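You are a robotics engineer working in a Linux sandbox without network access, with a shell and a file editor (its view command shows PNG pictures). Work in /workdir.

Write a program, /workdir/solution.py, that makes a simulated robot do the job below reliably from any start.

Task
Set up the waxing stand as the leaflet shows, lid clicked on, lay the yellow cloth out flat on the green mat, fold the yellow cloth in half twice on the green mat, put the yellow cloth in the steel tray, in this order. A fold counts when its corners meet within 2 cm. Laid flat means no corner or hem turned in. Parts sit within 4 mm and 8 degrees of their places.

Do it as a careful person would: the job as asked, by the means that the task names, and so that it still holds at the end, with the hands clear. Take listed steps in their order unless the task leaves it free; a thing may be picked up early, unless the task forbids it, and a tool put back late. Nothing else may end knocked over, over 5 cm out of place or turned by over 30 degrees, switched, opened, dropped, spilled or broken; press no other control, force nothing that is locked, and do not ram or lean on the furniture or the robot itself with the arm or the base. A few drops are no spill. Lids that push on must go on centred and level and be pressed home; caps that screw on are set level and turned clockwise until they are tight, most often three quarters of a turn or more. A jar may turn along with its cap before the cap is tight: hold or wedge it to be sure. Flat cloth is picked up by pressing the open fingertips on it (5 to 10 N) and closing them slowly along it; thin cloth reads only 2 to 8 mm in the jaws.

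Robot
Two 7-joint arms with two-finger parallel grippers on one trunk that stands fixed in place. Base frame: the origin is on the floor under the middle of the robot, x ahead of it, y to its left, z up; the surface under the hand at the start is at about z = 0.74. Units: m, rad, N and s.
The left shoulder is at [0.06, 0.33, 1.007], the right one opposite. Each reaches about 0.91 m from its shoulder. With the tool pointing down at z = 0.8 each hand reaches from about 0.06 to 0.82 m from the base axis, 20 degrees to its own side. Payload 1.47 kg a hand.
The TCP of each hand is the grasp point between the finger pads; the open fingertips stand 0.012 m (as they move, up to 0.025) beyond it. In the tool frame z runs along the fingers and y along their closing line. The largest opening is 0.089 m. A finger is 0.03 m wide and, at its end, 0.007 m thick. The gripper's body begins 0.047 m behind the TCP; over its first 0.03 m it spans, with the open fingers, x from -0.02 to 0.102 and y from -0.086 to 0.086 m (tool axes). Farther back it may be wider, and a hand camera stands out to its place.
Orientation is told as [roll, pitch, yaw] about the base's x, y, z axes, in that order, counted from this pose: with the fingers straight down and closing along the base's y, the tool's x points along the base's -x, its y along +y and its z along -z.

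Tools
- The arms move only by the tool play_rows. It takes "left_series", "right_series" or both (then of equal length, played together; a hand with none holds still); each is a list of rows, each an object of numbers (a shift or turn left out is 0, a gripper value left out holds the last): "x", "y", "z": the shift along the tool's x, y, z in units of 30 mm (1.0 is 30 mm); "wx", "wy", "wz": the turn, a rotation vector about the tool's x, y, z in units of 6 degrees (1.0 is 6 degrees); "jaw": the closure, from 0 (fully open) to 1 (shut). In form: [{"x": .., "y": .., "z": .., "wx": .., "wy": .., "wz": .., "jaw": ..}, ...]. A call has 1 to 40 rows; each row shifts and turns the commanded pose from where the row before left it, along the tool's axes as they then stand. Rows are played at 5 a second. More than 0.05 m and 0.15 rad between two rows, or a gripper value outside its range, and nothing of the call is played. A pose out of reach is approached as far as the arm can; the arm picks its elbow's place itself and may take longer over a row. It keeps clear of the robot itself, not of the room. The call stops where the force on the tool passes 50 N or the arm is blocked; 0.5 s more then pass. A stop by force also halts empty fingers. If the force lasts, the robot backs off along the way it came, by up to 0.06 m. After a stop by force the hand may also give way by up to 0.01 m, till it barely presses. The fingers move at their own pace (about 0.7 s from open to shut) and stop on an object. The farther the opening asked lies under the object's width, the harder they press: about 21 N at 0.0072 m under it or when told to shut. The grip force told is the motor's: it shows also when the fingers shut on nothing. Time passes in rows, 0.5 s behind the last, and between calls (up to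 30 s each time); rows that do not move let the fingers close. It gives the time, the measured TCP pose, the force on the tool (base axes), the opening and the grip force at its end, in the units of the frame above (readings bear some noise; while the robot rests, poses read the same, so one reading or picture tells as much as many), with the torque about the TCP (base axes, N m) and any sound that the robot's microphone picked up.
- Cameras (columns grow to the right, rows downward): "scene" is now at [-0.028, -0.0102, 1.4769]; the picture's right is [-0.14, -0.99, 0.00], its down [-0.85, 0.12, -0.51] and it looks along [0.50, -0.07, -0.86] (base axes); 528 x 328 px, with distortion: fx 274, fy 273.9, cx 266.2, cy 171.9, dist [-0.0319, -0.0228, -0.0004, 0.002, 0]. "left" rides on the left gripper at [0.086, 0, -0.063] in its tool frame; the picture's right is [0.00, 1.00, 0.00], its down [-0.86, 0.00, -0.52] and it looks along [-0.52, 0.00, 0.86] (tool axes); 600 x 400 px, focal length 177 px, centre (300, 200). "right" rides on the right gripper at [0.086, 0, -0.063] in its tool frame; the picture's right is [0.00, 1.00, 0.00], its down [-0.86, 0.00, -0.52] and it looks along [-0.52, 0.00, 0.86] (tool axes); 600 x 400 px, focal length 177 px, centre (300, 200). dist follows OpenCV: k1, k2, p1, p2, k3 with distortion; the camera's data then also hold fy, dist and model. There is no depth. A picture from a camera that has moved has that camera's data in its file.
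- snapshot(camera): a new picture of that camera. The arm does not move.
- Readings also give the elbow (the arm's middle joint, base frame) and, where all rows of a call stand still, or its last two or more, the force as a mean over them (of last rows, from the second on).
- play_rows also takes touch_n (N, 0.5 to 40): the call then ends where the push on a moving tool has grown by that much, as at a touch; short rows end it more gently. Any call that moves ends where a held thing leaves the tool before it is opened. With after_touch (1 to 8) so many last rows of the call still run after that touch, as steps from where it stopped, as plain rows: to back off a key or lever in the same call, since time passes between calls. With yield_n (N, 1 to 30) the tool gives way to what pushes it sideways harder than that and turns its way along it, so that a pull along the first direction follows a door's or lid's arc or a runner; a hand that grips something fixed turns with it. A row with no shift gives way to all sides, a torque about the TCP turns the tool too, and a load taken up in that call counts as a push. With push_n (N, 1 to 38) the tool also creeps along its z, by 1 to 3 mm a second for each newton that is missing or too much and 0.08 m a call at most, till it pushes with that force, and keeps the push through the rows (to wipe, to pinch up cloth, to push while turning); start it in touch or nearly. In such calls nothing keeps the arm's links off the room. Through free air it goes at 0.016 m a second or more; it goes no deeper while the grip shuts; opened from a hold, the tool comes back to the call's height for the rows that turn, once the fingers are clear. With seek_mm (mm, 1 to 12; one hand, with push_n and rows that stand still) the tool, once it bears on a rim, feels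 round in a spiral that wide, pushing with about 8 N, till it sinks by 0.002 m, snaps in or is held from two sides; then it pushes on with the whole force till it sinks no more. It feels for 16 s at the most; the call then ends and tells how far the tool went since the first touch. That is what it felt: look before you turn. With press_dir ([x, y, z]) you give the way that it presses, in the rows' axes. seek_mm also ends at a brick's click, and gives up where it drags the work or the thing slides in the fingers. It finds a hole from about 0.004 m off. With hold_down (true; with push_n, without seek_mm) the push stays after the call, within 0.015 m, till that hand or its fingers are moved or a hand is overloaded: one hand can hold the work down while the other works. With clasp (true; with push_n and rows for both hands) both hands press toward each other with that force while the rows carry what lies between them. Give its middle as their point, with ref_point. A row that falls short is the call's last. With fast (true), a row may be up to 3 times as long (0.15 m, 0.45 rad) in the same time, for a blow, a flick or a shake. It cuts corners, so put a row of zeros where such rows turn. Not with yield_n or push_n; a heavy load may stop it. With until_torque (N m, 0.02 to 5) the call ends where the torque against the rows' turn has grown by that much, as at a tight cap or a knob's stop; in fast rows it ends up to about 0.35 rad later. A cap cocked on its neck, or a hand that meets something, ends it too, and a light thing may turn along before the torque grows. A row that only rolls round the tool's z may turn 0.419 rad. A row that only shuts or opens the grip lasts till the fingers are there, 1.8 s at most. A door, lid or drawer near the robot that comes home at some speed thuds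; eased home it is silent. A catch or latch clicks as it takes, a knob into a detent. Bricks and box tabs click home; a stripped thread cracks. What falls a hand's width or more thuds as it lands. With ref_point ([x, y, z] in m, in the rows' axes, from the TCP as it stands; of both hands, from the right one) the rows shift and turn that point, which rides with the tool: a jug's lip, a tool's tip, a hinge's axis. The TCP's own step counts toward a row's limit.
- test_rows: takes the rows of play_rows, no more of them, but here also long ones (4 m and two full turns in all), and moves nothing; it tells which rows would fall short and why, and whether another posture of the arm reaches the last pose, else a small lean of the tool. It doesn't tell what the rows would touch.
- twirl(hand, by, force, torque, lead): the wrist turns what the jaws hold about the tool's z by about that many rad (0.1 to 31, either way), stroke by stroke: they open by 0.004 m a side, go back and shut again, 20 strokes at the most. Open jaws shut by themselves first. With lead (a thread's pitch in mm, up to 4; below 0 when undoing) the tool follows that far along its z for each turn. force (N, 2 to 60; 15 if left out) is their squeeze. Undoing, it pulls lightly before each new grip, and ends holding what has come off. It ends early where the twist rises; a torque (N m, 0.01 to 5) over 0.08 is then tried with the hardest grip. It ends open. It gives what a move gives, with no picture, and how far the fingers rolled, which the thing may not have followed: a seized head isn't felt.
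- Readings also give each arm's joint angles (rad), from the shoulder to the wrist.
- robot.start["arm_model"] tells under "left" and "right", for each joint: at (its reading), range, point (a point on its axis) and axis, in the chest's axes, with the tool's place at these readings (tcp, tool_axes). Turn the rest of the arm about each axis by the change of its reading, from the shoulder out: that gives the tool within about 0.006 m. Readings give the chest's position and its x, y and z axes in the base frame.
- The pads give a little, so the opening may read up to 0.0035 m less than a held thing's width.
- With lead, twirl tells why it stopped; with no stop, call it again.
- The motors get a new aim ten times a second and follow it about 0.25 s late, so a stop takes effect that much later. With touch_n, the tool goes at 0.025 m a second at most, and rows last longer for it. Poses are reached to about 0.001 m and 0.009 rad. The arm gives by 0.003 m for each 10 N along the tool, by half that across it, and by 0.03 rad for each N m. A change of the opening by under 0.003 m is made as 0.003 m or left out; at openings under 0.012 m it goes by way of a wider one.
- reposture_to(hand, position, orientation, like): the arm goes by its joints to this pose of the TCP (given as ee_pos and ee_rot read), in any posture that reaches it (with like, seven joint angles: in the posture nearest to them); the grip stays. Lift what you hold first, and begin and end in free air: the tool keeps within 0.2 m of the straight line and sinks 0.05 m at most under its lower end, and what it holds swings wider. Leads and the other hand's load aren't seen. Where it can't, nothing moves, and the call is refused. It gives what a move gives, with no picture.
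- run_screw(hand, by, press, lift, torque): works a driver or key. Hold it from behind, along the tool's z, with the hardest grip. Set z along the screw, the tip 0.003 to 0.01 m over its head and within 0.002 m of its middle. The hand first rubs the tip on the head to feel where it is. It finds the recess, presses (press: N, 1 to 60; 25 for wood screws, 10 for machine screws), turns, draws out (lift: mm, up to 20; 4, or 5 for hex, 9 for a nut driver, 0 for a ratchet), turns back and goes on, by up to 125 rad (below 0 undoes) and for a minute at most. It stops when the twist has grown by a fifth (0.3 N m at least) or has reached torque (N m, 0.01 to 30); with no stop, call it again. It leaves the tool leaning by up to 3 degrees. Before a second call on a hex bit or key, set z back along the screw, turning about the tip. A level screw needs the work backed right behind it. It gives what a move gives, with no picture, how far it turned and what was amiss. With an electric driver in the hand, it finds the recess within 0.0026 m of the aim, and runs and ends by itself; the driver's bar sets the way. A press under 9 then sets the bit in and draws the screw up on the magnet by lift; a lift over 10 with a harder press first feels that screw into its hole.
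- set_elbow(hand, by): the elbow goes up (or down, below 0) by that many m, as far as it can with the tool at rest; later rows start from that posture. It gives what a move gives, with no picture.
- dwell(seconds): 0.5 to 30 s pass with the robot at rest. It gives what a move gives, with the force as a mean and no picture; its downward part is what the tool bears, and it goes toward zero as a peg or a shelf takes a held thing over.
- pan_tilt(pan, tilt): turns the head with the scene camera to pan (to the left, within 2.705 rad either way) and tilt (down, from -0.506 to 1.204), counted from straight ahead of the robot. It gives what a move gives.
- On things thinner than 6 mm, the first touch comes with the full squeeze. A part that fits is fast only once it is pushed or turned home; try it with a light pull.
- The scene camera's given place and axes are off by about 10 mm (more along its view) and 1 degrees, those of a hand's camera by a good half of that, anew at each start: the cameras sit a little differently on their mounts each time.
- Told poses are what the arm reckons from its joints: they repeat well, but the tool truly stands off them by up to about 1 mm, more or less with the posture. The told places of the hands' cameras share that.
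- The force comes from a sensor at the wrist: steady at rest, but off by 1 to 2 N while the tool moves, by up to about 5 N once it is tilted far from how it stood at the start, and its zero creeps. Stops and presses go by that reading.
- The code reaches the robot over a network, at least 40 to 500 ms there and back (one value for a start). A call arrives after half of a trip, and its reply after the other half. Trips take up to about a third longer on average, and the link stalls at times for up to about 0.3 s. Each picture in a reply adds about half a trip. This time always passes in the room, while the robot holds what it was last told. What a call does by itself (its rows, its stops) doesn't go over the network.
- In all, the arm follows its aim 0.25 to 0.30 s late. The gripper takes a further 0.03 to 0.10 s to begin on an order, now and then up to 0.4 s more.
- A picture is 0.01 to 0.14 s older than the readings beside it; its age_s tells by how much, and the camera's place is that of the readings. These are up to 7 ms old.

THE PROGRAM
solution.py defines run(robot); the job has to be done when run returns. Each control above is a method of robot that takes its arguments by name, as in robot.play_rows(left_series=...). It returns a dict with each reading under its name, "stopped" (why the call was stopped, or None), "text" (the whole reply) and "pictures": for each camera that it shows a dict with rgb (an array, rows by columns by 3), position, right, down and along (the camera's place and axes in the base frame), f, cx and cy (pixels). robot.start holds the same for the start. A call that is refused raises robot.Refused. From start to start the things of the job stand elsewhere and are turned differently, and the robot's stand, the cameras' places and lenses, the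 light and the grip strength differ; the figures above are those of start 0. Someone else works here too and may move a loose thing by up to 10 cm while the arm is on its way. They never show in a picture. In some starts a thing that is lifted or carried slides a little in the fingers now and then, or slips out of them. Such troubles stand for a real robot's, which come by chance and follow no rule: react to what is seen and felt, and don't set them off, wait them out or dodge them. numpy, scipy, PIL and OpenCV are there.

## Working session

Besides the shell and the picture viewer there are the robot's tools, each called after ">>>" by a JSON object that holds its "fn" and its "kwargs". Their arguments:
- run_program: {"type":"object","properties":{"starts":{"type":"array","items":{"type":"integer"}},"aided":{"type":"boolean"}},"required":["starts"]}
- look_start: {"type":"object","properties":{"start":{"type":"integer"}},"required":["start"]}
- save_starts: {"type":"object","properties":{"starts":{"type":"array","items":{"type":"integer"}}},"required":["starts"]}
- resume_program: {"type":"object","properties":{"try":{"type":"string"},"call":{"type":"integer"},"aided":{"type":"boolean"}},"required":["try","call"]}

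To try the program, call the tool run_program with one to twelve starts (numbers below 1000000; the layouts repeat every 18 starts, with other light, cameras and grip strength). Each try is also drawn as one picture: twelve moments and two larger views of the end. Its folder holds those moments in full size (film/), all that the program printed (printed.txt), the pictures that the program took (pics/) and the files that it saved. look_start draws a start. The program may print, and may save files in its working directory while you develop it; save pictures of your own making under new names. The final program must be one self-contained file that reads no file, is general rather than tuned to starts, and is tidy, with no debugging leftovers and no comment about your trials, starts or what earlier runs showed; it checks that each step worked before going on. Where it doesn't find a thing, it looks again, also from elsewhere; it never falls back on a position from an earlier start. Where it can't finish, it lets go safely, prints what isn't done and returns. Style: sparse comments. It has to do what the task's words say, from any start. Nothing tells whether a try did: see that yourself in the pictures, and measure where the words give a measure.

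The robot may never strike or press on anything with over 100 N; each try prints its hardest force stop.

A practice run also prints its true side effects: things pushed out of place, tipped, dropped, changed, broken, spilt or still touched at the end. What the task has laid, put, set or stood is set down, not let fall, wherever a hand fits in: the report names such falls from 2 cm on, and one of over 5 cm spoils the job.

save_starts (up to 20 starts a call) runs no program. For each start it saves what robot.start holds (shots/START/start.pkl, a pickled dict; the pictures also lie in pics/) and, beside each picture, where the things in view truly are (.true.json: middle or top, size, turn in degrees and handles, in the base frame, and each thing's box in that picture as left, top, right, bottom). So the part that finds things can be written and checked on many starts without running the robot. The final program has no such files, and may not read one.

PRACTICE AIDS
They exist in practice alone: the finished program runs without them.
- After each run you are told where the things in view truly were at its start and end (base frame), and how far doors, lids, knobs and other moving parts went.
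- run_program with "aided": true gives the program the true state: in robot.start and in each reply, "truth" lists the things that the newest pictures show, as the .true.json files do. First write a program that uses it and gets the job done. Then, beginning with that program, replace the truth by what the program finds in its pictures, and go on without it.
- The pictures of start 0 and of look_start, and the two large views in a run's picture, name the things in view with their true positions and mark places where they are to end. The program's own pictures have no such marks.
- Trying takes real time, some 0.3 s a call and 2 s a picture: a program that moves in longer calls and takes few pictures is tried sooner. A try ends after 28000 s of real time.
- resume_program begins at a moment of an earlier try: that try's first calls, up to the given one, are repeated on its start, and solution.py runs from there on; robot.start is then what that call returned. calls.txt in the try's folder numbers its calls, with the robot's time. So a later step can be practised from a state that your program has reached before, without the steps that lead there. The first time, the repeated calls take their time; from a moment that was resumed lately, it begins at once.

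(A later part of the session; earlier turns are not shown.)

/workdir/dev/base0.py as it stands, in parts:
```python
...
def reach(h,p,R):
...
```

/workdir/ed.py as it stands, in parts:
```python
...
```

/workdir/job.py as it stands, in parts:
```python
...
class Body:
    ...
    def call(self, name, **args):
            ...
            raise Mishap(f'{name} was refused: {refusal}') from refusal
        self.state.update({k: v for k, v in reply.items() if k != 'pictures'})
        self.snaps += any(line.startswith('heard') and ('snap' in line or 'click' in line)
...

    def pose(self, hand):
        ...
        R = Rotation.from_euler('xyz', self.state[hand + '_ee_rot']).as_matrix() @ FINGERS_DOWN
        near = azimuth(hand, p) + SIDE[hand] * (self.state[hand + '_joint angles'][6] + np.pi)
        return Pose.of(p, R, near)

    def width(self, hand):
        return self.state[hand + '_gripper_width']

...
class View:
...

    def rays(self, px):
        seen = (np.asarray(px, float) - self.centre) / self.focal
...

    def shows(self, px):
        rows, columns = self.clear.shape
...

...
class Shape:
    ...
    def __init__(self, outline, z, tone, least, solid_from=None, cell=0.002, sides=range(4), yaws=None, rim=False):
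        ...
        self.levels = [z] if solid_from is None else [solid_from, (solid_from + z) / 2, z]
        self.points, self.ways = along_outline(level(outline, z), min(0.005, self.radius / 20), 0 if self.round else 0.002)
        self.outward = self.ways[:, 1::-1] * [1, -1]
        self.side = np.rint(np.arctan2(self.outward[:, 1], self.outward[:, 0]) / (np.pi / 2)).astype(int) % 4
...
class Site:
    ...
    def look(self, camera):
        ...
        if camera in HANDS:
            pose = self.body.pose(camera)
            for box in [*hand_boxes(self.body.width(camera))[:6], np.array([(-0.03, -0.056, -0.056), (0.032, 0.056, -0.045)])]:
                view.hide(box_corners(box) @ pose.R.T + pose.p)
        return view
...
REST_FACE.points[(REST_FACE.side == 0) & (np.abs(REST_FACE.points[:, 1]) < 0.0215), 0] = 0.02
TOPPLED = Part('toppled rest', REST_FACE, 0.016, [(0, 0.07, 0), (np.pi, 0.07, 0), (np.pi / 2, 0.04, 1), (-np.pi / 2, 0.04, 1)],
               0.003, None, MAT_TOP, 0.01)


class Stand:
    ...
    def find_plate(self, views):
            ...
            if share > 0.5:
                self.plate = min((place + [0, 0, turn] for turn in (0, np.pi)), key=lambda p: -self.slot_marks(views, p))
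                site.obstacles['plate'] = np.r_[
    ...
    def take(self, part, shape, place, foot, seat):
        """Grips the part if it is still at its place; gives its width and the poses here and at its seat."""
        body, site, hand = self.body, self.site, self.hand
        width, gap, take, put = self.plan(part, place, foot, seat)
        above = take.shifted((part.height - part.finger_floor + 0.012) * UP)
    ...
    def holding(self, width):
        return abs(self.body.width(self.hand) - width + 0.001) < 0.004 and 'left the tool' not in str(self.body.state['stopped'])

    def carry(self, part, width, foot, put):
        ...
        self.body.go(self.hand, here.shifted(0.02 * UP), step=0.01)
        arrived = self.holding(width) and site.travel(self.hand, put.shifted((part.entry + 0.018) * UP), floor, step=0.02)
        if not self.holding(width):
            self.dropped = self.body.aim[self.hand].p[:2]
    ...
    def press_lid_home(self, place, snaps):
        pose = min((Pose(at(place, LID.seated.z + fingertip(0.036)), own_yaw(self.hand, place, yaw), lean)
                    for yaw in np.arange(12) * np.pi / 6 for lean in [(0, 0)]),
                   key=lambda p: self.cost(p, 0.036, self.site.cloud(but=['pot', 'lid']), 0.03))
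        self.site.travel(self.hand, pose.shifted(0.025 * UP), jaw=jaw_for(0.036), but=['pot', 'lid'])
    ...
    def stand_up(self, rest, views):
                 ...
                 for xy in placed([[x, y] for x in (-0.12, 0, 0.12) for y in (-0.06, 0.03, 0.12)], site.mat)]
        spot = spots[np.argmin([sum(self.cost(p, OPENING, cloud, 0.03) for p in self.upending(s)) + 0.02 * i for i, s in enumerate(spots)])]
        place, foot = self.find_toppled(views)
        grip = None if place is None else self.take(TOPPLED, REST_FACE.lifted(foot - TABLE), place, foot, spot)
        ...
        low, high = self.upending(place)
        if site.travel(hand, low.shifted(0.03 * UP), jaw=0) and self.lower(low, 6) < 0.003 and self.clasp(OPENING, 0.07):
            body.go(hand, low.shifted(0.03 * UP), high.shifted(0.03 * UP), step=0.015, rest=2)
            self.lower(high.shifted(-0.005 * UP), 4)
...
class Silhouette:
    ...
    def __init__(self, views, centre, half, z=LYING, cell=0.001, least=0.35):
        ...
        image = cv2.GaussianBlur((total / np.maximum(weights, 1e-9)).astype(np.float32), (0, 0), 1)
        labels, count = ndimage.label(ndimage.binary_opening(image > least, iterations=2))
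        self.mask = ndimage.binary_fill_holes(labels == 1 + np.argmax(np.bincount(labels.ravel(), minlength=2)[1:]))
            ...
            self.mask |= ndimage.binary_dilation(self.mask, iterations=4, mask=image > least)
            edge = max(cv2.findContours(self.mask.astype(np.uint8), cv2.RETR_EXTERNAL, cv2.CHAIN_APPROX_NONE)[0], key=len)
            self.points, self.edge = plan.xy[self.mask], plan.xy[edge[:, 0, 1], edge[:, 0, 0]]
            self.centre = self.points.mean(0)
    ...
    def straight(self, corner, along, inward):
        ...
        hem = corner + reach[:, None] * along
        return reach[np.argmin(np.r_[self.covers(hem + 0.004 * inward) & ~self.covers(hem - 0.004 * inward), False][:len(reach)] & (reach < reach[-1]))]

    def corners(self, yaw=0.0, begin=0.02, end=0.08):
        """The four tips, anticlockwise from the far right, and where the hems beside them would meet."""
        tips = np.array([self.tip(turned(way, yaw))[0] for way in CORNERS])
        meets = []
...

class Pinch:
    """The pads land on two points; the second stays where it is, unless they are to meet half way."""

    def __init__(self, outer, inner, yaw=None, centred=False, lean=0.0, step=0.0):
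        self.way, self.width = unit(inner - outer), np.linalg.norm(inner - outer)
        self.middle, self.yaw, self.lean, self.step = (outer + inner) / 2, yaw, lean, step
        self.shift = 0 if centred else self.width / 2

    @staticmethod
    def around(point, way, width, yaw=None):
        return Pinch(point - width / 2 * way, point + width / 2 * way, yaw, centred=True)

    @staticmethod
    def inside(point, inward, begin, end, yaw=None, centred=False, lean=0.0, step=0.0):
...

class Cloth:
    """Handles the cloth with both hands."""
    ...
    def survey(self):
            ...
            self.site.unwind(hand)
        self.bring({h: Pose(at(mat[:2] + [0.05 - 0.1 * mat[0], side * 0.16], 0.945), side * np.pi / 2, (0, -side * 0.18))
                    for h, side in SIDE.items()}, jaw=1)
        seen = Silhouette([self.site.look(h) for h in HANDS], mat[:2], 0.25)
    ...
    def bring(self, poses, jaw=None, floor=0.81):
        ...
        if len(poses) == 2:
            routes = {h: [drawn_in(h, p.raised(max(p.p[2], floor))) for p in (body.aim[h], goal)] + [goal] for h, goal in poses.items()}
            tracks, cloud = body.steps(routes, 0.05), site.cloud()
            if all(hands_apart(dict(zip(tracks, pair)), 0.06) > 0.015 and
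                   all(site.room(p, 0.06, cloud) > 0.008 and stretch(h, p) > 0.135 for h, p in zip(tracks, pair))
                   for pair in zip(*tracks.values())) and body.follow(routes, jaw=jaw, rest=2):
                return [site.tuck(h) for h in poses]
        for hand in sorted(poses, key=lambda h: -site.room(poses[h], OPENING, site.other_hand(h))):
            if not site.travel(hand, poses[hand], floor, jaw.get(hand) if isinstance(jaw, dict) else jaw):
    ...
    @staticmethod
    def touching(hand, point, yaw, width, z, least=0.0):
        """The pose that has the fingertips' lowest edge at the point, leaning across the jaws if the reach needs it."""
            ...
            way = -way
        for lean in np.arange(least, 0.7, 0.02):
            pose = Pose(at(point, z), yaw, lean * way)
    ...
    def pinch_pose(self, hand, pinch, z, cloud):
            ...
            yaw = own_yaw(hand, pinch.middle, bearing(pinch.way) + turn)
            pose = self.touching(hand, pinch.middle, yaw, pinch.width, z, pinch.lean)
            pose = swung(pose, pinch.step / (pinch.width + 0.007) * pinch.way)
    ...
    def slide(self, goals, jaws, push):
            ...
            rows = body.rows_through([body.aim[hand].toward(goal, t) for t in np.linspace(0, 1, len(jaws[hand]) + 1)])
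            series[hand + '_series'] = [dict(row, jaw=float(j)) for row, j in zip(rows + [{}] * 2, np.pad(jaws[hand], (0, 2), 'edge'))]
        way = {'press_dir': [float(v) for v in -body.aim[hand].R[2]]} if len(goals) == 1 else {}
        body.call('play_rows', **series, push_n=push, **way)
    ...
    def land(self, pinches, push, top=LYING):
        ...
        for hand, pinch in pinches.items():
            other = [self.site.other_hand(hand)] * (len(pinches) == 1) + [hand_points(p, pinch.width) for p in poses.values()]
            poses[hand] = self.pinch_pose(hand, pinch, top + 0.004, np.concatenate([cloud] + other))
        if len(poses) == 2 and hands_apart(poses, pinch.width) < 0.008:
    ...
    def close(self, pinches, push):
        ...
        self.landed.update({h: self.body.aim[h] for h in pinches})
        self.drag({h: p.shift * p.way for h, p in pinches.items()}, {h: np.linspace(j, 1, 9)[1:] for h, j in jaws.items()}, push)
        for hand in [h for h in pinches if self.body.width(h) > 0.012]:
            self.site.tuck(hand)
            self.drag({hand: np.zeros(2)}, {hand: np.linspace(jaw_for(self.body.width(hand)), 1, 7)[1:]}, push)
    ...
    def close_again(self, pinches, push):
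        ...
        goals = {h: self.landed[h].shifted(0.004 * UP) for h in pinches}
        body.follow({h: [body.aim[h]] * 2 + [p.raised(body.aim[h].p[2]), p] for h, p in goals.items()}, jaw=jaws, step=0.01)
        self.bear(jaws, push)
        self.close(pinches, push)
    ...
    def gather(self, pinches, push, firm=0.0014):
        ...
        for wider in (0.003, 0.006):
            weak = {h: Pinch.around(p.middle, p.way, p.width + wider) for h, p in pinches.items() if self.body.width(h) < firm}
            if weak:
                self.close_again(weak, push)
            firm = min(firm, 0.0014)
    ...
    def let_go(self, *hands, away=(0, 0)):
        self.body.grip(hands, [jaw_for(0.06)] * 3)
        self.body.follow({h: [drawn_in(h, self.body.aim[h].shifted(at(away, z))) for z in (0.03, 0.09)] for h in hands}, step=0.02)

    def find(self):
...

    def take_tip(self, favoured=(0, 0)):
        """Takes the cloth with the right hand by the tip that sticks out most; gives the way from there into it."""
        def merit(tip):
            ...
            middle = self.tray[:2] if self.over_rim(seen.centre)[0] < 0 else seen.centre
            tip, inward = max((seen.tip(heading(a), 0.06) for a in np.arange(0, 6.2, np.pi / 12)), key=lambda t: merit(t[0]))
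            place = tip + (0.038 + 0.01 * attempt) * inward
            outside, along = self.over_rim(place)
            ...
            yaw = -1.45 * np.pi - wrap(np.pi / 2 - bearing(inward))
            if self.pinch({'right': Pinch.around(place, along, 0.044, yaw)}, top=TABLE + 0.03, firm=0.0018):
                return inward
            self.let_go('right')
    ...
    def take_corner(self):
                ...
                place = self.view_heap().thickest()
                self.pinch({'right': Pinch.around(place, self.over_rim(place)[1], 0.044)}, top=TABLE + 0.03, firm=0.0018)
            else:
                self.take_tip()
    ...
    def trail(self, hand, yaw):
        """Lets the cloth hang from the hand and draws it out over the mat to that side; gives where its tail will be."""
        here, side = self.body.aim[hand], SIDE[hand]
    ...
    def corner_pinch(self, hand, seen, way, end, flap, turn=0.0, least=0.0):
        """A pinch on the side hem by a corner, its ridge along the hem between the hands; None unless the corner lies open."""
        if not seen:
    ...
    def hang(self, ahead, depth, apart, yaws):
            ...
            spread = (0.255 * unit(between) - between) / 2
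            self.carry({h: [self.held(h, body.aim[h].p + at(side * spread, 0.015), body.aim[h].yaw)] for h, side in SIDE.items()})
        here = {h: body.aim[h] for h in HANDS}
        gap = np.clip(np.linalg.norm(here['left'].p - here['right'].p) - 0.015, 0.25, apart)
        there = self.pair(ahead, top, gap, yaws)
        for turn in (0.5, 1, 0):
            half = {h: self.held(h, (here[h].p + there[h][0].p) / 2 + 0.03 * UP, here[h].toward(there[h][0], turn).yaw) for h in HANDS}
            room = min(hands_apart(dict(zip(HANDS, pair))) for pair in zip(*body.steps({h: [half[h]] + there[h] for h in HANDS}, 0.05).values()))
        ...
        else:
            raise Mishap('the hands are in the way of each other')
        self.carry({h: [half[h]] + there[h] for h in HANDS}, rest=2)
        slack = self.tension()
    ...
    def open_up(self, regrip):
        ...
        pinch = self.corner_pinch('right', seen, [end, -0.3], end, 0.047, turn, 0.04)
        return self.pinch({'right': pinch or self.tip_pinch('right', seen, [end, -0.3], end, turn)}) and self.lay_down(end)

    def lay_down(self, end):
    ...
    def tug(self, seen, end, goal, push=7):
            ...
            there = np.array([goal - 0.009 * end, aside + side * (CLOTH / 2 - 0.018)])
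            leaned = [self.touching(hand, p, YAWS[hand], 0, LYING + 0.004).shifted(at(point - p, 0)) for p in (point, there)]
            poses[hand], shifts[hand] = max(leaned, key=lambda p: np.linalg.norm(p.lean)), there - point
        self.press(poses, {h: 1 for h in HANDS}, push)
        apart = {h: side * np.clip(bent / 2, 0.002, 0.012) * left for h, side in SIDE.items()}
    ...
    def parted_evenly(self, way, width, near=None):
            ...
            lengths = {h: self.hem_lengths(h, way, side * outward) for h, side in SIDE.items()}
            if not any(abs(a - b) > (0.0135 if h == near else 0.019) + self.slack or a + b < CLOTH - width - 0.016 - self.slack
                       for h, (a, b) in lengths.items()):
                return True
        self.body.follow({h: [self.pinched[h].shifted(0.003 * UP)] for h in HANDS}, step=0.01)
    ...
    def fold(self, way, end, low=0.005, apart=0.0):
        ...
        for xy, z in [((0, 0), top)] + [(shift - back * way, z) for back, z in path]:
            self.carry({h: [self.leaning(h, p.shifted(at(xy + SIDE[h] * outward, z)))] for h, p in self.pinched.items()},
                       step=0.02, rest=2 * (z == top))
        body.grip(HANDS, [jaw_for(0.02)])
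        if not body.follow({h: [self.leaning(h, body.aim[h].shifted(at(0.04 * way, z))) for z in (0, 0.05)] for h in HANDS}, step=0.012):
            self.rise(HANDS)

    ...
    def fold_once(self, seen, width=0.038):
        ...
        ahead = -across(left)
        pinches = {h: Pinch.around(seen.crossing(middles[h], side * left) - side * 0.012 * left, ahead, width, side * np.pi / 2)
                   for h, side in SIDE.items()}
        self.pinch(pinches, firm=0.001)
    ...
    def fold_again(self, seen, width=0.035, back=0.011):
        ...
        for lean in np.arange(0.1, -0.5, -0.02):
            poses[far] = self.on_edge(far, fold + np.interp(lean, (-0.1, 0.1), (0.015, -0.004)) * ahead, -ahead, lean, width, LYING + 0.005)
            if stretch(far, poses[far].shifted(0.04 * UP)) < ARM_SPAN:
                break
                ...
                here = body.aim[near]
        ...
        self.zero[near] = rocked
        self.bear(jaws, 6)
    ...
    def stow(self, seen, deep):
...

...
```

```bash
cd /workdir; cp job.py job_v0.py; cat > edit21.py <<'EOF'
from ed import Ed
e = Ed('job.py')
e.s = '"""Sets up the waxing stand, lays the yellow cloth out flat, folds it twice and puts it in the steel tray."""\n' + e.s
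e.between("    def rays(self, px):", "    def shows", "")
e.rep("""        self.points, self.ways = along_outline(level(outline, z), min(0.005, self.radius / 20), 0 if self.round else 0.002)
""", """        spacing = min(0.005, self.radius / 20)
        self.points, self.ways = along_outline(level(outline, z), spacing, 0 if self.round else 0.002)
""")
e.rep("""            pose = self.body.pose(camera)
            for box in [*hand_boxes(self.body.width(camera))[:6], np.array([(-0.03, -0.056, -0.056), (0.032, 0.056, -0.045)])]:
""", """            pose, palm = self.body.pose(camera), np.array([(-0.03, -0.056, -0.056), (0.032, 0.056, -0.045)])
            for box in [*hand_boxes(self.body.width(camera))[:6], palm]:
""")
e.rep("""TOPPLED = Part('toppled rest', REST_FACE, 0.016, [(0, 0.07, 0), (np.pi, 0.07, 0), (np.pi / 2, 0.04, 1), (-np.pi / 2, 0.04, 1)],
               0.003, None, MAT_TOP, 0.01)
""", """FACE_GRIPS = [(0, 0.07, 0), (np.pi, 0.07, 0), (np.pi / 2, 0.04, 1), (-np.pi / 2, 0.04, 1)]
TOPPLED = Part('toppled rest', REST_FACE, 0.016, FACE_GRIPS, 0.003, None, MAT_TOP, 0.01)
""")
e.rep("""self.plate = min((place + [0, 0, turn] for turn in (0, np.pi)), key=lambda p: -self.slot_marks(views, p))""",
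      """self.plate = max(place, place + [0, 0, np.pi], key=lambda p: self.slot_marks(views, p))""")
e.rep("""        return abs(self.body.width(self.hand) - width + 0.001) < 0.004 and 'left the tool' not in str(self.body.state['stopped'])
""", """        lost = 'left the tool' in str(self.body.state['stopped'])
        return not lost and abs(self.body.width(self.hand) - width + 0.001) < 0.004
""")
e.rep("""        arrived = self.holding(width) and site.travel(self.hand, put.shifted((part.entry + 0.018) * UP), floor, step=0.02)
""", """        above = put.shifted((part.entry + 0.018) * UP)
        arrived = self.holding(width) and site.travel(self.hand, above, floor, step=0.02)
""")
e.rep("""        spot = spots[np.argmin([sum(self.cost(p, OPENING, cloud, 0.03) for p in self.upending(s)) + 0.02 * i for i, s in enumerate(spots)])]
""", """        costs = [sum(self.cost(p, OPENING, cloud, 0.03) for p in self.upending(s)) for s in spots]
        spot = spots[np.argmin(costs + 0.02 * np.arange(len(spots)))]
""")
e.rep("""        if site.travel(hand, low.shifted(0.03 * UP), jaw=0) and self.lower(low, 6) < 0.003 and self.clasp(OPENING, 0.07):
""", """        arrived = site.travel(hand, low.shifted(0.03 * UP), jaw=0)
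        if arrived and self.lower(low, 6) < 0.003 and self.clasp(OPENING, 0.07):
""")
e.rep("""            edge = max(cv2.findContours(self.mask.astype(np.uint8), cv2.RETR_EXTERNAL, cv2.CHAIN_APPROX_NONE)[0], key=len)
""", """            outlines = cv2.findContours(self.mask.astype(np.uint8), cv2.RETR_EXTERNAL, cv2.CHAIN_APPROX_NONE)[0]
            edge = max(outlines, key=len)
""")
e.rep("""        return reach[np.argmin(np.r_[self.covers(hem + 0.004 * inward) & ~self.covers(hem - 0.004 * inward), False][:len(reach)] & (reach < reach[-1]))]
""", """        kept = self.covers(hem + 0.004 * inward) & ~self.covers(hem - 0.004 * inward)
        return reach[np.argmin(kept & (reach < reach[-1]))]
""")
e.rep("""        self.bring({h: Pose(at(mat[:2] + [0.05 - 0.1 * mat[0], side * 0.16], 0.945), side * np.pi / 2, (0, -side * 0.18))
""", """        self.bring({h: Pose(at(mat[:2] + [0.05 - 0.1 * mat[0], side * 0.16], 0.945), YAWS[h], (0, -side * 0.18))
""")
e.rep("""+ [goal] for h, goal in poses.items()}
""", """+ [goal]
                      for h, goal in poses.items()}
""")
e.rep("""                return [site.tuck(h) for h in poses]
""", """                for hand in poses:
                    site.tuck(hand)
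                return
""")
e.rep("""            series[hand + '_series'] = [dict(row, jaw=float(j)) for row, j in zip(rows + [{}] * 2, np.pad(jaws[hand], (0, 2), 'edge'))]
""", """            closures = np.pad(jaws[hand], (0, 2), 'edge')
            series[hand + '_series'] = [dict(row, jaw=float(j)) for row, j in zip(rows + [{}] * 2, closures)]
""")
e.rep("""            other = [self.site.other_hand(hand)] * (len(pinches) == 1) + [hand_points(p, pinch.width) for p in poses.values()]
""", """            other = [hand_points(p, pinch.width) for p in poses.values()]
            if len(pinches) == 1:
                other.append(self.site.other_hand(hand))
""")
e.rep("""        self.drag({h: p.shift * p.way for h, p in pinches.items()}, {h: np.linspace(j, 1, 9)[1:] for h, j in jaws.items()}, push)
""", """        self.drag({h: p.shift * p.way for h, p in pinches.items()},
                  {h: np.linspace(j, 1, 9)[1:] for h, j in jaws.items()}, push)
""")
e.rep("""        body.follow({h: [body.aim[h]] * 2 + [p.raised(body.aim[h].p[2]), p] for h, p in goals.items()}, jaw=jaws, step=0.01)
""", """        routes = {h: [body.aim[h]] * 2 + [p.raised(body.aim[h].p[2]), p] for h, p in goals.items()}
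        body.follow(routes, jaw=jaws, step=0.01)
""")
e.rep("""p.width + wider) for h, p in pinches.items() if self.body.width(h) < firm}
""", """p.width + wider)
                    for h, p in pinches.items() if self.body.width(h) < firm}
""")
e.rep("""        self.body.follow({h: [drawn_in(h, self.body.aim[h].shifted(at(away, z))) for z in (0.03, 0.09)] for h in hands}, step=0.02)
""", """        routes = {h: [drawn_in(h, self.body.aim[h].shifted(at(away, z))) for z in (0.03, 0.09)] for h in hands}
        self.body.follow(routes, step=0.02)
""")
e.rep("""            tip, inward = max((seen.tip(heading(a), 0.06) for a in np.arange(0, 6.2, np.pi / 12)), key=lambda t: merit(t[0]))
""", """            tip, inward = max((seen.tip(way, 0.06) for way in circle(1.0)), key=lambda t: merit(t[0]))
""")
e.rep("""                self.pinch({'right': Pinch.around(place, self.over_rim(place)[1], 0.044)}, top=TABLE + 0.03, firm=0.0018)
""", """                self.pinch_heap(place, self.over_rim(place)[1])
""")
e.rep("""            if self.pinch({'right': Pinch.around(place, along, 0.044, yaw)}, top=TABLE + 0.03, firm=0.0018):
""", """            if self.pinch_heap(place, along, yaw):
""")
e.rep("""    def take_tip(self, favoured=(0, 0)):
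""", """    def pinch_heap(self, place, way, yaw=None):
        return self.pinch({'right': Pinch.around(place, way, 0.044, yaw)}, top=TABLE + 0.03, firm=0.0018)

    def take_tip(self, favoured=(0, 0)):
""")
e.rep("Lets the cloth hang from the hand and draws it out over the mat to that side; gives where its tail will be.",
      "Lets the cloth hang from the hand and draws it out over the mat; gives where its tail will be.")
e.rep("A pinch on the side hem by a corner, its ridge along the hem between the hands; None unless the corner lies open.",
      "A pinch by a corner, its ridge along the hem between the hands; None unless the corner lies open.")
e.rep("""body.aim[h].yaw)] for h, side in SIDE.items()})
""", """body.aim[h].yaw)]
                        for h, side in SIDE.items()})
""")
e.between("            half = {h: self.held(h, (here[h].p", "        else:\n            raise Mishap('the hands are in", """            routes = {h: [self.held(h, (here[h].p + p.p) / 2 + 0.03 * UP, here[h].toward(p, turn).yaw), p]
                      for h, (p,) in there.items()}
            if all(hands_apart(dict(zip(HANDS, pair))) > 0.004 for pair in zip(*body.steps(routes, 0.05).values())):
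                break
""")
e.rep("self.carry({h: [half[h]] + there[h] for h in HANDS}, rest=2)", "self.carry(routes, rest=2)")
e.rep("""        return self.pinch({'right': pinch or self.tip_pinch('right', seen, [end, -0.3], end, turn)}) and self.lay_down(end)
""", """        return self.lay_anew({'right': pinch or self.tip_pinch('right', seen, [end, -0.3], end, turn)}, end)
""")
e.rep("""            leaned = [self.touching(hand, p, YAWS[hand], 0, LYING + 0.004).shifted(at(point - p, 0)) for p in (point, there)]
""", """            leaned = [self.touching(hand, p, YAWS[hand], 0, LYING + 0.004).shifted(at(point - p, 0))
                      for p in (point, there)]
""")
e.rep("""            if not any(abs(a - b) > (0.0135 if h == near else 0.019) + self.slack or a + b < CLOTH - width - 0.016 - self.slack
                       for h, (a, b) in lengths.items()):
""", """            if not any(max(abs(a - b) - (0.0135 if h == near else 0.019), CLOTH - width - 0.016 - a - b) > self.slack
                       for h, (a, b) in lengths.items()):
""")
e.rep("""            self.carry({h: [self.leaning(h, p.shifted(at(xy + SIDE[h] * outward, z)))] for h, p in self.pinched.items()},
                       step=0.02, rest=2 * (z == top))
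""", """            routes = {h: [self.leaning(h, p.shifted(at(xy + SIDE[h] * outward, z)))] for h, p in self.pinched.items()}
            self.carry(routes, step=0.02, rest=2 * (z == top))
""")
e.rep("""        if not body.follow({h: [self.leaning(h, body.aim[h].shifted(at(0.04 * way, z))) for z in (0, 0.05)] for h in HANDS}, step=0.012):
""", """        routes = {h: [self.leaning(h, body.aim[h].shifted(at(0.04 * way, z))) for z in (0, 0.05)] for h in HANDS}
        if not body.follow(routes, step=0.012):
""")
e.rep("""ahead, width, side * np.pi / 2)
""", """ahead, width, YAWS[h])
""")
e.rep("""            poses[far] = self.on_edge(far, fold + np.interp(lean, (-0.1, 0.1), (0.015, -0.004)) * ahead, -ahead, lean, width, LYING + 0.005)
""", """            point = fold + np.interp(lean, (-0.1, 0.1), (0.015, -0.004)) * ahead
            poses[far] = self.on_edge(far, point, -ahead, lean, width, LYING + 0.005)
""")
e.rep("""                self.slide({near: Pose(here.p + b.p - a.p, here.yaw, here.lean + b.lean - a.lean)}, {near: [jaws[near]] * 5}, 6)
""", """                goal = Pose(here.p + b.p - a.p, here.yaw, here.lean + b.lean - a.lean)
                self.slide({near: goal}, {near: [jaws[near]] * 5}, 6)
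""")
e.rep("""        return -0.015 < over.min() and over.max() < 0.0155 + self.slack and seen.share < (0.532, 0.2775)[times - 1] + 2 * self.slack
""", """        small = seen.share < (0.532, 0.2775)[times - 1] + 2 * self.slack
        return small and -0.015 < over.min() and over.max() < 0.0155 + self.slack
""")
e.between("class Pinch:", "class Cloth:", '''class Pinch:
    """The pads land on two points, the outer one lower by the step; the hand shifts along as they close."""

    def __init__(self, outer, inner, yaw=None, shift=0.0, step=0.0):
        self.way, self.width = unit(inner - outer), np.linalg.norm(inner - outer)
        self.middle, self.yaw, self.shift, self.step = (outer + inner) / 2, yaw, shift, step

    @staticmethod
    def around(point, way, width, yaw=None):
        return Pinch(point - width / 2 * way, point + width / 2 * way, yaw)


''')
e.rep("""        pinch = Pinch.inside(seen.crossing(fold, -inward), inward, -0.012, deep, -np.pi, step=0.004)
""", """        edge = seen.crossing(fold, -inward)
        pinch = Pinch(edge - 0.012 * inward, edge + deep * inward, -np.pi, shift=(deep + 0.012) / 2, step=0.004)
""")
e.rep("pinch.width, z, pinch.lean)", "pinch.width, z)")
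e.rep("def touching(hand, point, yaw, width, z, least=0.0):", "def touching(hand, point, yaw, width, z):")
e.rep("np.arange(least, 0.7, 0.02)", "np.arange(0, 0.7, 0.02)")
e.rep("def corners(self, yaw=0.0, begin=0.02, end=0.08):", "def corners(self, begin=0.02, end=0.08):")
e.rep("self.tip(turned(way, yaw))[0] for way in CORNERS", "self.tip(way)[0] for way in CORNERS")
e.rep("""        pose = min((Pose(at(place, LID.seated.z + fingertip(0.036)), own_yaw(self.hand, place, yaw), lean)
                    for yaw in np.arange(12) * np.pi / 6 for lean in [(0, 0)]),
""", """        pose = min((Pose(at(place, LID.seated.z + fingertip(0.036)), own_yaw(self.hand, place, yaw))
                    for yaw in np.arange(12) * np.pi / 6),
""")
e.save()
EOF
python3 edit21.py && python3 -m py_compile job.py; python3 undef.py job.py; awk 'length>120{print FNR": "$0}' job.py; grep -n "corners(" job.py; python3 - <<'EOF'
import ast
t=ast.parse(open('/workdir/job.py').read())
for f in ast.walk(t):
    if isinstance(f,ast.FunctionDef):
        loads={n.id for n in ast.walk(f) if isinstance(n,ast.Name) and isinstance(n.ctx,ast.Load)}
        st={n.id for n in ast.walk(f) if isinstance(n,ast.Name) and isinstance(n.ctx,ast.Store)}|{a.arg for a in f.args.args}
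        u=st-loads-{'_','self'}
        if u: print(f.name,u)
top={n.id for s in t.body if isinstance(s,ast.Assign) for n in ast.walk(s) if isinstance(n,ast.Name) and isinstance(n.ctx,ast.Store)}
print(top-{n.id for n in ast.walk(t) if isinstance(n,ast.Name) and isinstance(n.ctx,ast.Load)})
st={n.attr for n in ast.walk(t) if isinstance(n,ast.Attribute) and isinstance(n.ctx,ast.Store)}
print(st-{n.attr for n in ast.walk(t) if isinstance(n,ast.Attribute) and isinstance(n.ctx,ast.Load)})
EOF
tail -75 job.py
```

```text
undefined set()
unused ['run']
self attrs set()
72:def box_corners(box):
80:        corners = box_corners(box)
508:        corners = np.concatenate([box_corners(box) for box in hand_boxes(width)[[1, 2, 4, 5, 6, 7, 8]]])
582:                view.hide(box_corners(box) @ pose.R.T + pose.p)
1133:    def corners(self, begin=0.02, end=0.08):
1559:        meets = seen.corners()[1][[1, 0] if end > 0 else [2, 3]]
1581:        edge, rear = end * self.site.mat[0] + MAT_SIDE / 2, np.sort(end * seen.corners()[1][:, 0])[:2].mean()
1601:        a, b = seen.corners()[1][[first, first + 1]]
1650:        meets, middles = seen.corners()[1], {}
1674:        meets = seen.corners(begin=0.015, end=0.07)[1]
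1715:        body, meets = self.body, seen.corners(begin=0.015, end=0.07)[1]
1746:        tips, meets = seen.corners(**options)
fit {'hand'}
__init__ {'count'}
set()
set()
                return seen
            self.slack += 0.0003 * ready
            hem = self.next_hem(seen, held) if passes < 6 else None
            if hem:
                laid, held, passes = self.attempt(self.lay_anew, *hem), hem[1], passes + 1
            else:
                laid, held, passes = self.attempt(self.open_up, bool(seen)), self.end, 0
            seen = self.survey()
            ready = laid and held != self.end and seen.share > 0.82
        raise Trouble('the cloth could not be laid out flat')

    def fold_twice(self, seen):
        """Gives the outline that is left, and whether it is that of the cloth folded twice."""
        for times, step in ((1, self.fold_once), (2, self.fold_again)):
            done = self.attempt(step, seen)
            seen = self.survey()
            if not (done and self.is_folded(seen, times)):
                return seen, False
        return seen, True

    def put_away(self, seen):
        """Gives the outline that is left, and whether it is that of the folded cloth in the tray."""
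        self.aside('left')
        for deep in (0.031, 0.035, 0.039):
            self.find_tray()
            self.attempt(self.stow, seen, deep)
            seen = self.view_heap(LYING + 0.002)
            if max(self.over_rim(p)[0] for p in seen.edge[::10]) < 0:
                return seen, self.is_folded(seen, 2)
            if not self.is_folded(seen, 2):
                break
        return seen, False

    def finish(self):
        seen = None
        for _ in range(5):
            seen, done = self.fold_twice(self.lay_out(seen))
            if done:
                seen, done = self.put_away(seen)
            if done:
                return
            self.slack += 0.001
        raise Trouble('the corners of the folded cloth do not meet')


def let_go_safely(site):
    """Sets down what a hand still holds."""
    body = site.body
    for hand in HANDS:
        if body.width(hand) > 0.001 and body.state[hand + '_finger_force'] > 5:
            body.go(hand, body.aim[hand].raised(MAT_TOP + SHUT + 0.01), step=0.01, touch_n=4)
            body.grip([hand], [jaw_for(body.width(hand) + 0.02)] * 3)
            body.go(hand, drawn_in(hand, body.aim[hand].shifted(0.08 * UP)), step=0.02)


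def run(robot):
    site = Site(Body(robot))
    undone = ['setting up the waxing stand', 'laying the cloth out flat, folding it twice and putting it in the tray']
    try:
        site.find_mat()
        stand = Stand(site)
        stand.survey(site.study_mat('left'))
        stand.set_up()
        undone.pop(0)
        site.park('left')
        site.study_mat('right')
        Cloth(site).finish()
        print('The stand is set up, and the cloth lies folded in the tray.')
    except Trouble as trouble:
        print(f'Stopped because {trouble}. Not done: {"; ".join(undone)}.')
    try:
        let_go_safely(site)
        site.park(*HANDS)
    except Trouble as trouble:
        print(f'The arms are not parked: {trouble}.')
```

```bash
cd /workdir; python3 - <<'EOF'
from ed import Ed
e = Ed('job.py')
e.rep("""        body, site, hand = self.body, self.site, self.hand
        seat, snaps, misplaced""", """        body, site = self.body, self.site
        seat, snaps, misplaced""")
e.rep("labels, count = ndimage.label(ndimage.binary_opening(image > least, iterations=2))", "labels = ndimage.label(ndimage.binary_opening(image > least, iterations=2))[0]")
e.save()
EOF
ls shots | head -3; cat > mock.py <<'EOF'
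import pickle, sys, importlib, numpy as np, cv2
from scipy.spatial.transform import Rotation
J = importlib.import_module(sys.argv[1] if len(sys.argv) > 1 else 'job')
class Fake:
    class Refused(Exception): pass
    def __init__(s):
        s.start = pickle.load(open('shots/0/start.pkl', 'rb')); s.st = {k: v for k, v in s.start.items() if k != 'pictures'}
        s.poly = None; s.n = 0; s.yaw = {h: 0.0 for h in J.HANDS}
    def reply(s, **k): s.n += 1; s.st['stopped'] = None; return dict(s.st, text='', **k)
    def R(s, h): return Rotation.from_euler('xyz', s.st[h + '_ee_rot']).as_matrix() @ J.FINGERS_DOWN
    def play_rows(s, **k):
        for h in J.HANDS:
            for r in k.get(h + '_series', []):
                R = s.R(h); d = np.array([r.get(a, 0) for a in 'xyz']) * 0.03; w = np.array([r.get('w' + a, 0) for a in 'xyz']) * np.radians(6)
                assert np.linalg.norm(d) < 0.0501 and np.linalg.norm(w) < 0.1501, (d, w)
                p = np.array(s.st[h + '_ee_pos']) + R @ d; R = R @ J.rotvec(w)
                s.st[h + '_ee_pos'] = p.tolist(); s.st[h + '_ee_rot'] = Rotation.from_matrix(R @ J.FINGERS_DOWN).as_euler('xyz').tolist()
                s.yaw[h] = J.Pose.of(p, R, s.yaw[h]).yaw
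                q = list(s.st[h + '_joint angles']); q[6] = J.SIDE[h] * (s.yaw[h] - J.azimuth(h, p)) - np.pi; s.st[h + '_joint angles'] = q
                if 'jaw' in r: s.st[h + '_gripper_width'] = max(0.002, 0.089 * (1 - r['jaw']))
            s.st[h + '_force'] = [0, 0, k.get('push_n', 0)]
        return s.reply()
    def snapshot(s, camera):
        pic = dict(s.start['pictures'][camera])
        if camera != 'scene':
            R = s.R(camera); pic.update(position=np.array(s.st[camera + '_ee_pos']) + R @ J.CAMERA, right=R @ [0, 1, 0], down=R @ [-0.857, 0, -0.515], along=R @ [-0.515, 0, 0.857])
        im = np.zeros_like(pic['rgb']); im[:] = (60, 120, 70)
        cv2.fillPoly(im, [np.rint(J.View(pic).project(J.level(s.poly, J.LYING)) * 16).astype(np.int32)], (230, 210, 50), cv2.LINE_AA, 4)
        pic['rgb'] = im
        return s.reply(pictures={camera: pic})
    def __getattr__(s, n): return lambda **k: s.reply()
for mat in ((0.435, -0.055), (0.685, -0.055), (0.385, -0.205)):
    r = Fake(); site = J.Site(J.Body(r)); site.mat = np.r_[mat, 0.02]; c = J.Cloth(site); b = site.body
    c.tray = np.r_[mat[0] - 0.05, mat[1] - 0.35, 0.1]; c.find_tray = lambda: None
    def lie(a, w): r.poly = J.rectangle(a, w) + c.centre
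    site.park(*J.HANDS)
    lie(0.314, 0.314); s = c.survey(); print('flat', c.is_flat(s), round(s.share, 3))
    print(' draw', bool(c.draw_flat(s)), 'anew', c.attempt(c.lay_anew, *c.next_hem(s, None)))
    print(' fold1', c.attempt(c.fold_once, s)); pe = c.parted_evenly; c.parted_evenly = lambda *a: pe(*a) or True
    print(' fold1', c.attempt(c.fold_once, s))
    lie(0.16, 0.314); s = c.survey(); print(' once', c.is_folded(s, 1), 'fold2', c.attempt(c.fold_again, s))
    lie(0.16, 0.16); s = c.survey(); print(' twice', c.is_folded(s, 2), 'away', c.put_away(s)[1])
    for hands in (['left'], ['right'], ['left', 'right'], []):
        c.survey(); b.follow(c.pair(0, 0.95, 0.28, J.YAWS), jaw=0); 
        if hands: b.grip(hands, [1])
        c.put_down(); print(' down', hands, [(b.aim[h].p.round(2), round(b.aim[h].yaw, 2), round(J.wrist_room(h, b.aim[h].p, b.aim[h].yaw), 2)) for h in J.HANDS])
    lie(0.1, 0.1); print(' open', c.attempt(c.open_up, True)); lie(0.1, 0.36); print(' open', c.attempt(c.open_up, True), c.attempt(c.open_up, False), r.n)
    J.let_go_safely(site)
EOF
time python3 mock.py
```

```text
0
1
10
flat True 1.023
 draw True anew True
 fold1 True
 fold1 True
 once True fold2 True
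 twice True away False
 down ['left'] [(array([0.46, 0.1 , 0.93]), 1.57, 2.01), (array([ 0.36, -0.5 ,  1.14]), -1.6, 0.99)]
 down ['right'] [(array([0.36, 0.38, 1.14]), 1.6, 1.35), (array([ 0.46, -0.41,  0.93]), -1.57, 1.28)]
 down ['left', 'right'] [(array([0.36, 0.38, 1.14]), 1.6, 1.35), (array([ 0.46, -0.41,  0.93]), -1.57, 1.28)]
 down [] [(array([0.45, 0.08, 1.04]), 1.57, 2.06), (array([ 0.45, -0.2 ,  1.04]), -1.57, 1.8)]
 open True
 open True True 817
flat True 1.023
 draw True anew True
 fold1 True
 fold1 True
 once True fold2 True
 twice True away False
 down ['left'] [(array([0.57, 0.1 , 0.93]), 1.57, 1.91), (array([ 0.36, -0.5 ,  1.14]), -1.6, 0.99)]
 down ['right'] [(array([0.36, 0.38, 1.14]), 1.6, 1.35), (array([ 0.57, -0.41,  0.93]), -1.57, 1.32)]
 down ['left', 'right'] [(array([0.36, 0.38, 1.14]), 1.6, 1.35), (array([ 0.57, -0.41,  0.93]), -1.57, 1.32)]
 down [] [(array([0.65, 0.09, 1.04]), 1.57, 1.87), (array([ 0.67, -0.2 ,  1.04]), -1.57, 1.69)]
 open True
 open True True 797
flat True 1.023
 draw True anew True
 fold1 True
 fold1 True
 once True fold2 True
 twice True away False
 down ['left'] [(array([ 0.44, -0.05,  0.93]), 1.57, 2.27), (array([ 0.36, -0.65,  1.14]), -1.6, 0.69)]
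 down ['right'] [(array([0.36, 0.23, 1.14]), 1.6, 1.84), (array([ 0.44, -0.56,  0.93]), -1.57, 0.93)]
 down ['left', 'right'] [(array([0.36, 0.23, 1.14]), 1.6, 1.84), (array([ 0.44, -0.56,  0.93]), -1.57, 0.93)]
 down [] [(array([ 0.4 , -0.07,  1.04]), 1.57, 2.35), (array([ 0.4 , -0.35,  1.04]), -1.57, 1.41)]
 open True
 open True True 855
real	0m23.843s
user	0m22.762s
sys	0m1.320s
```

```bash
cd /workdir; cp job.py solution.py; cp job.py job_v1.py
```

```text
(no output)
```

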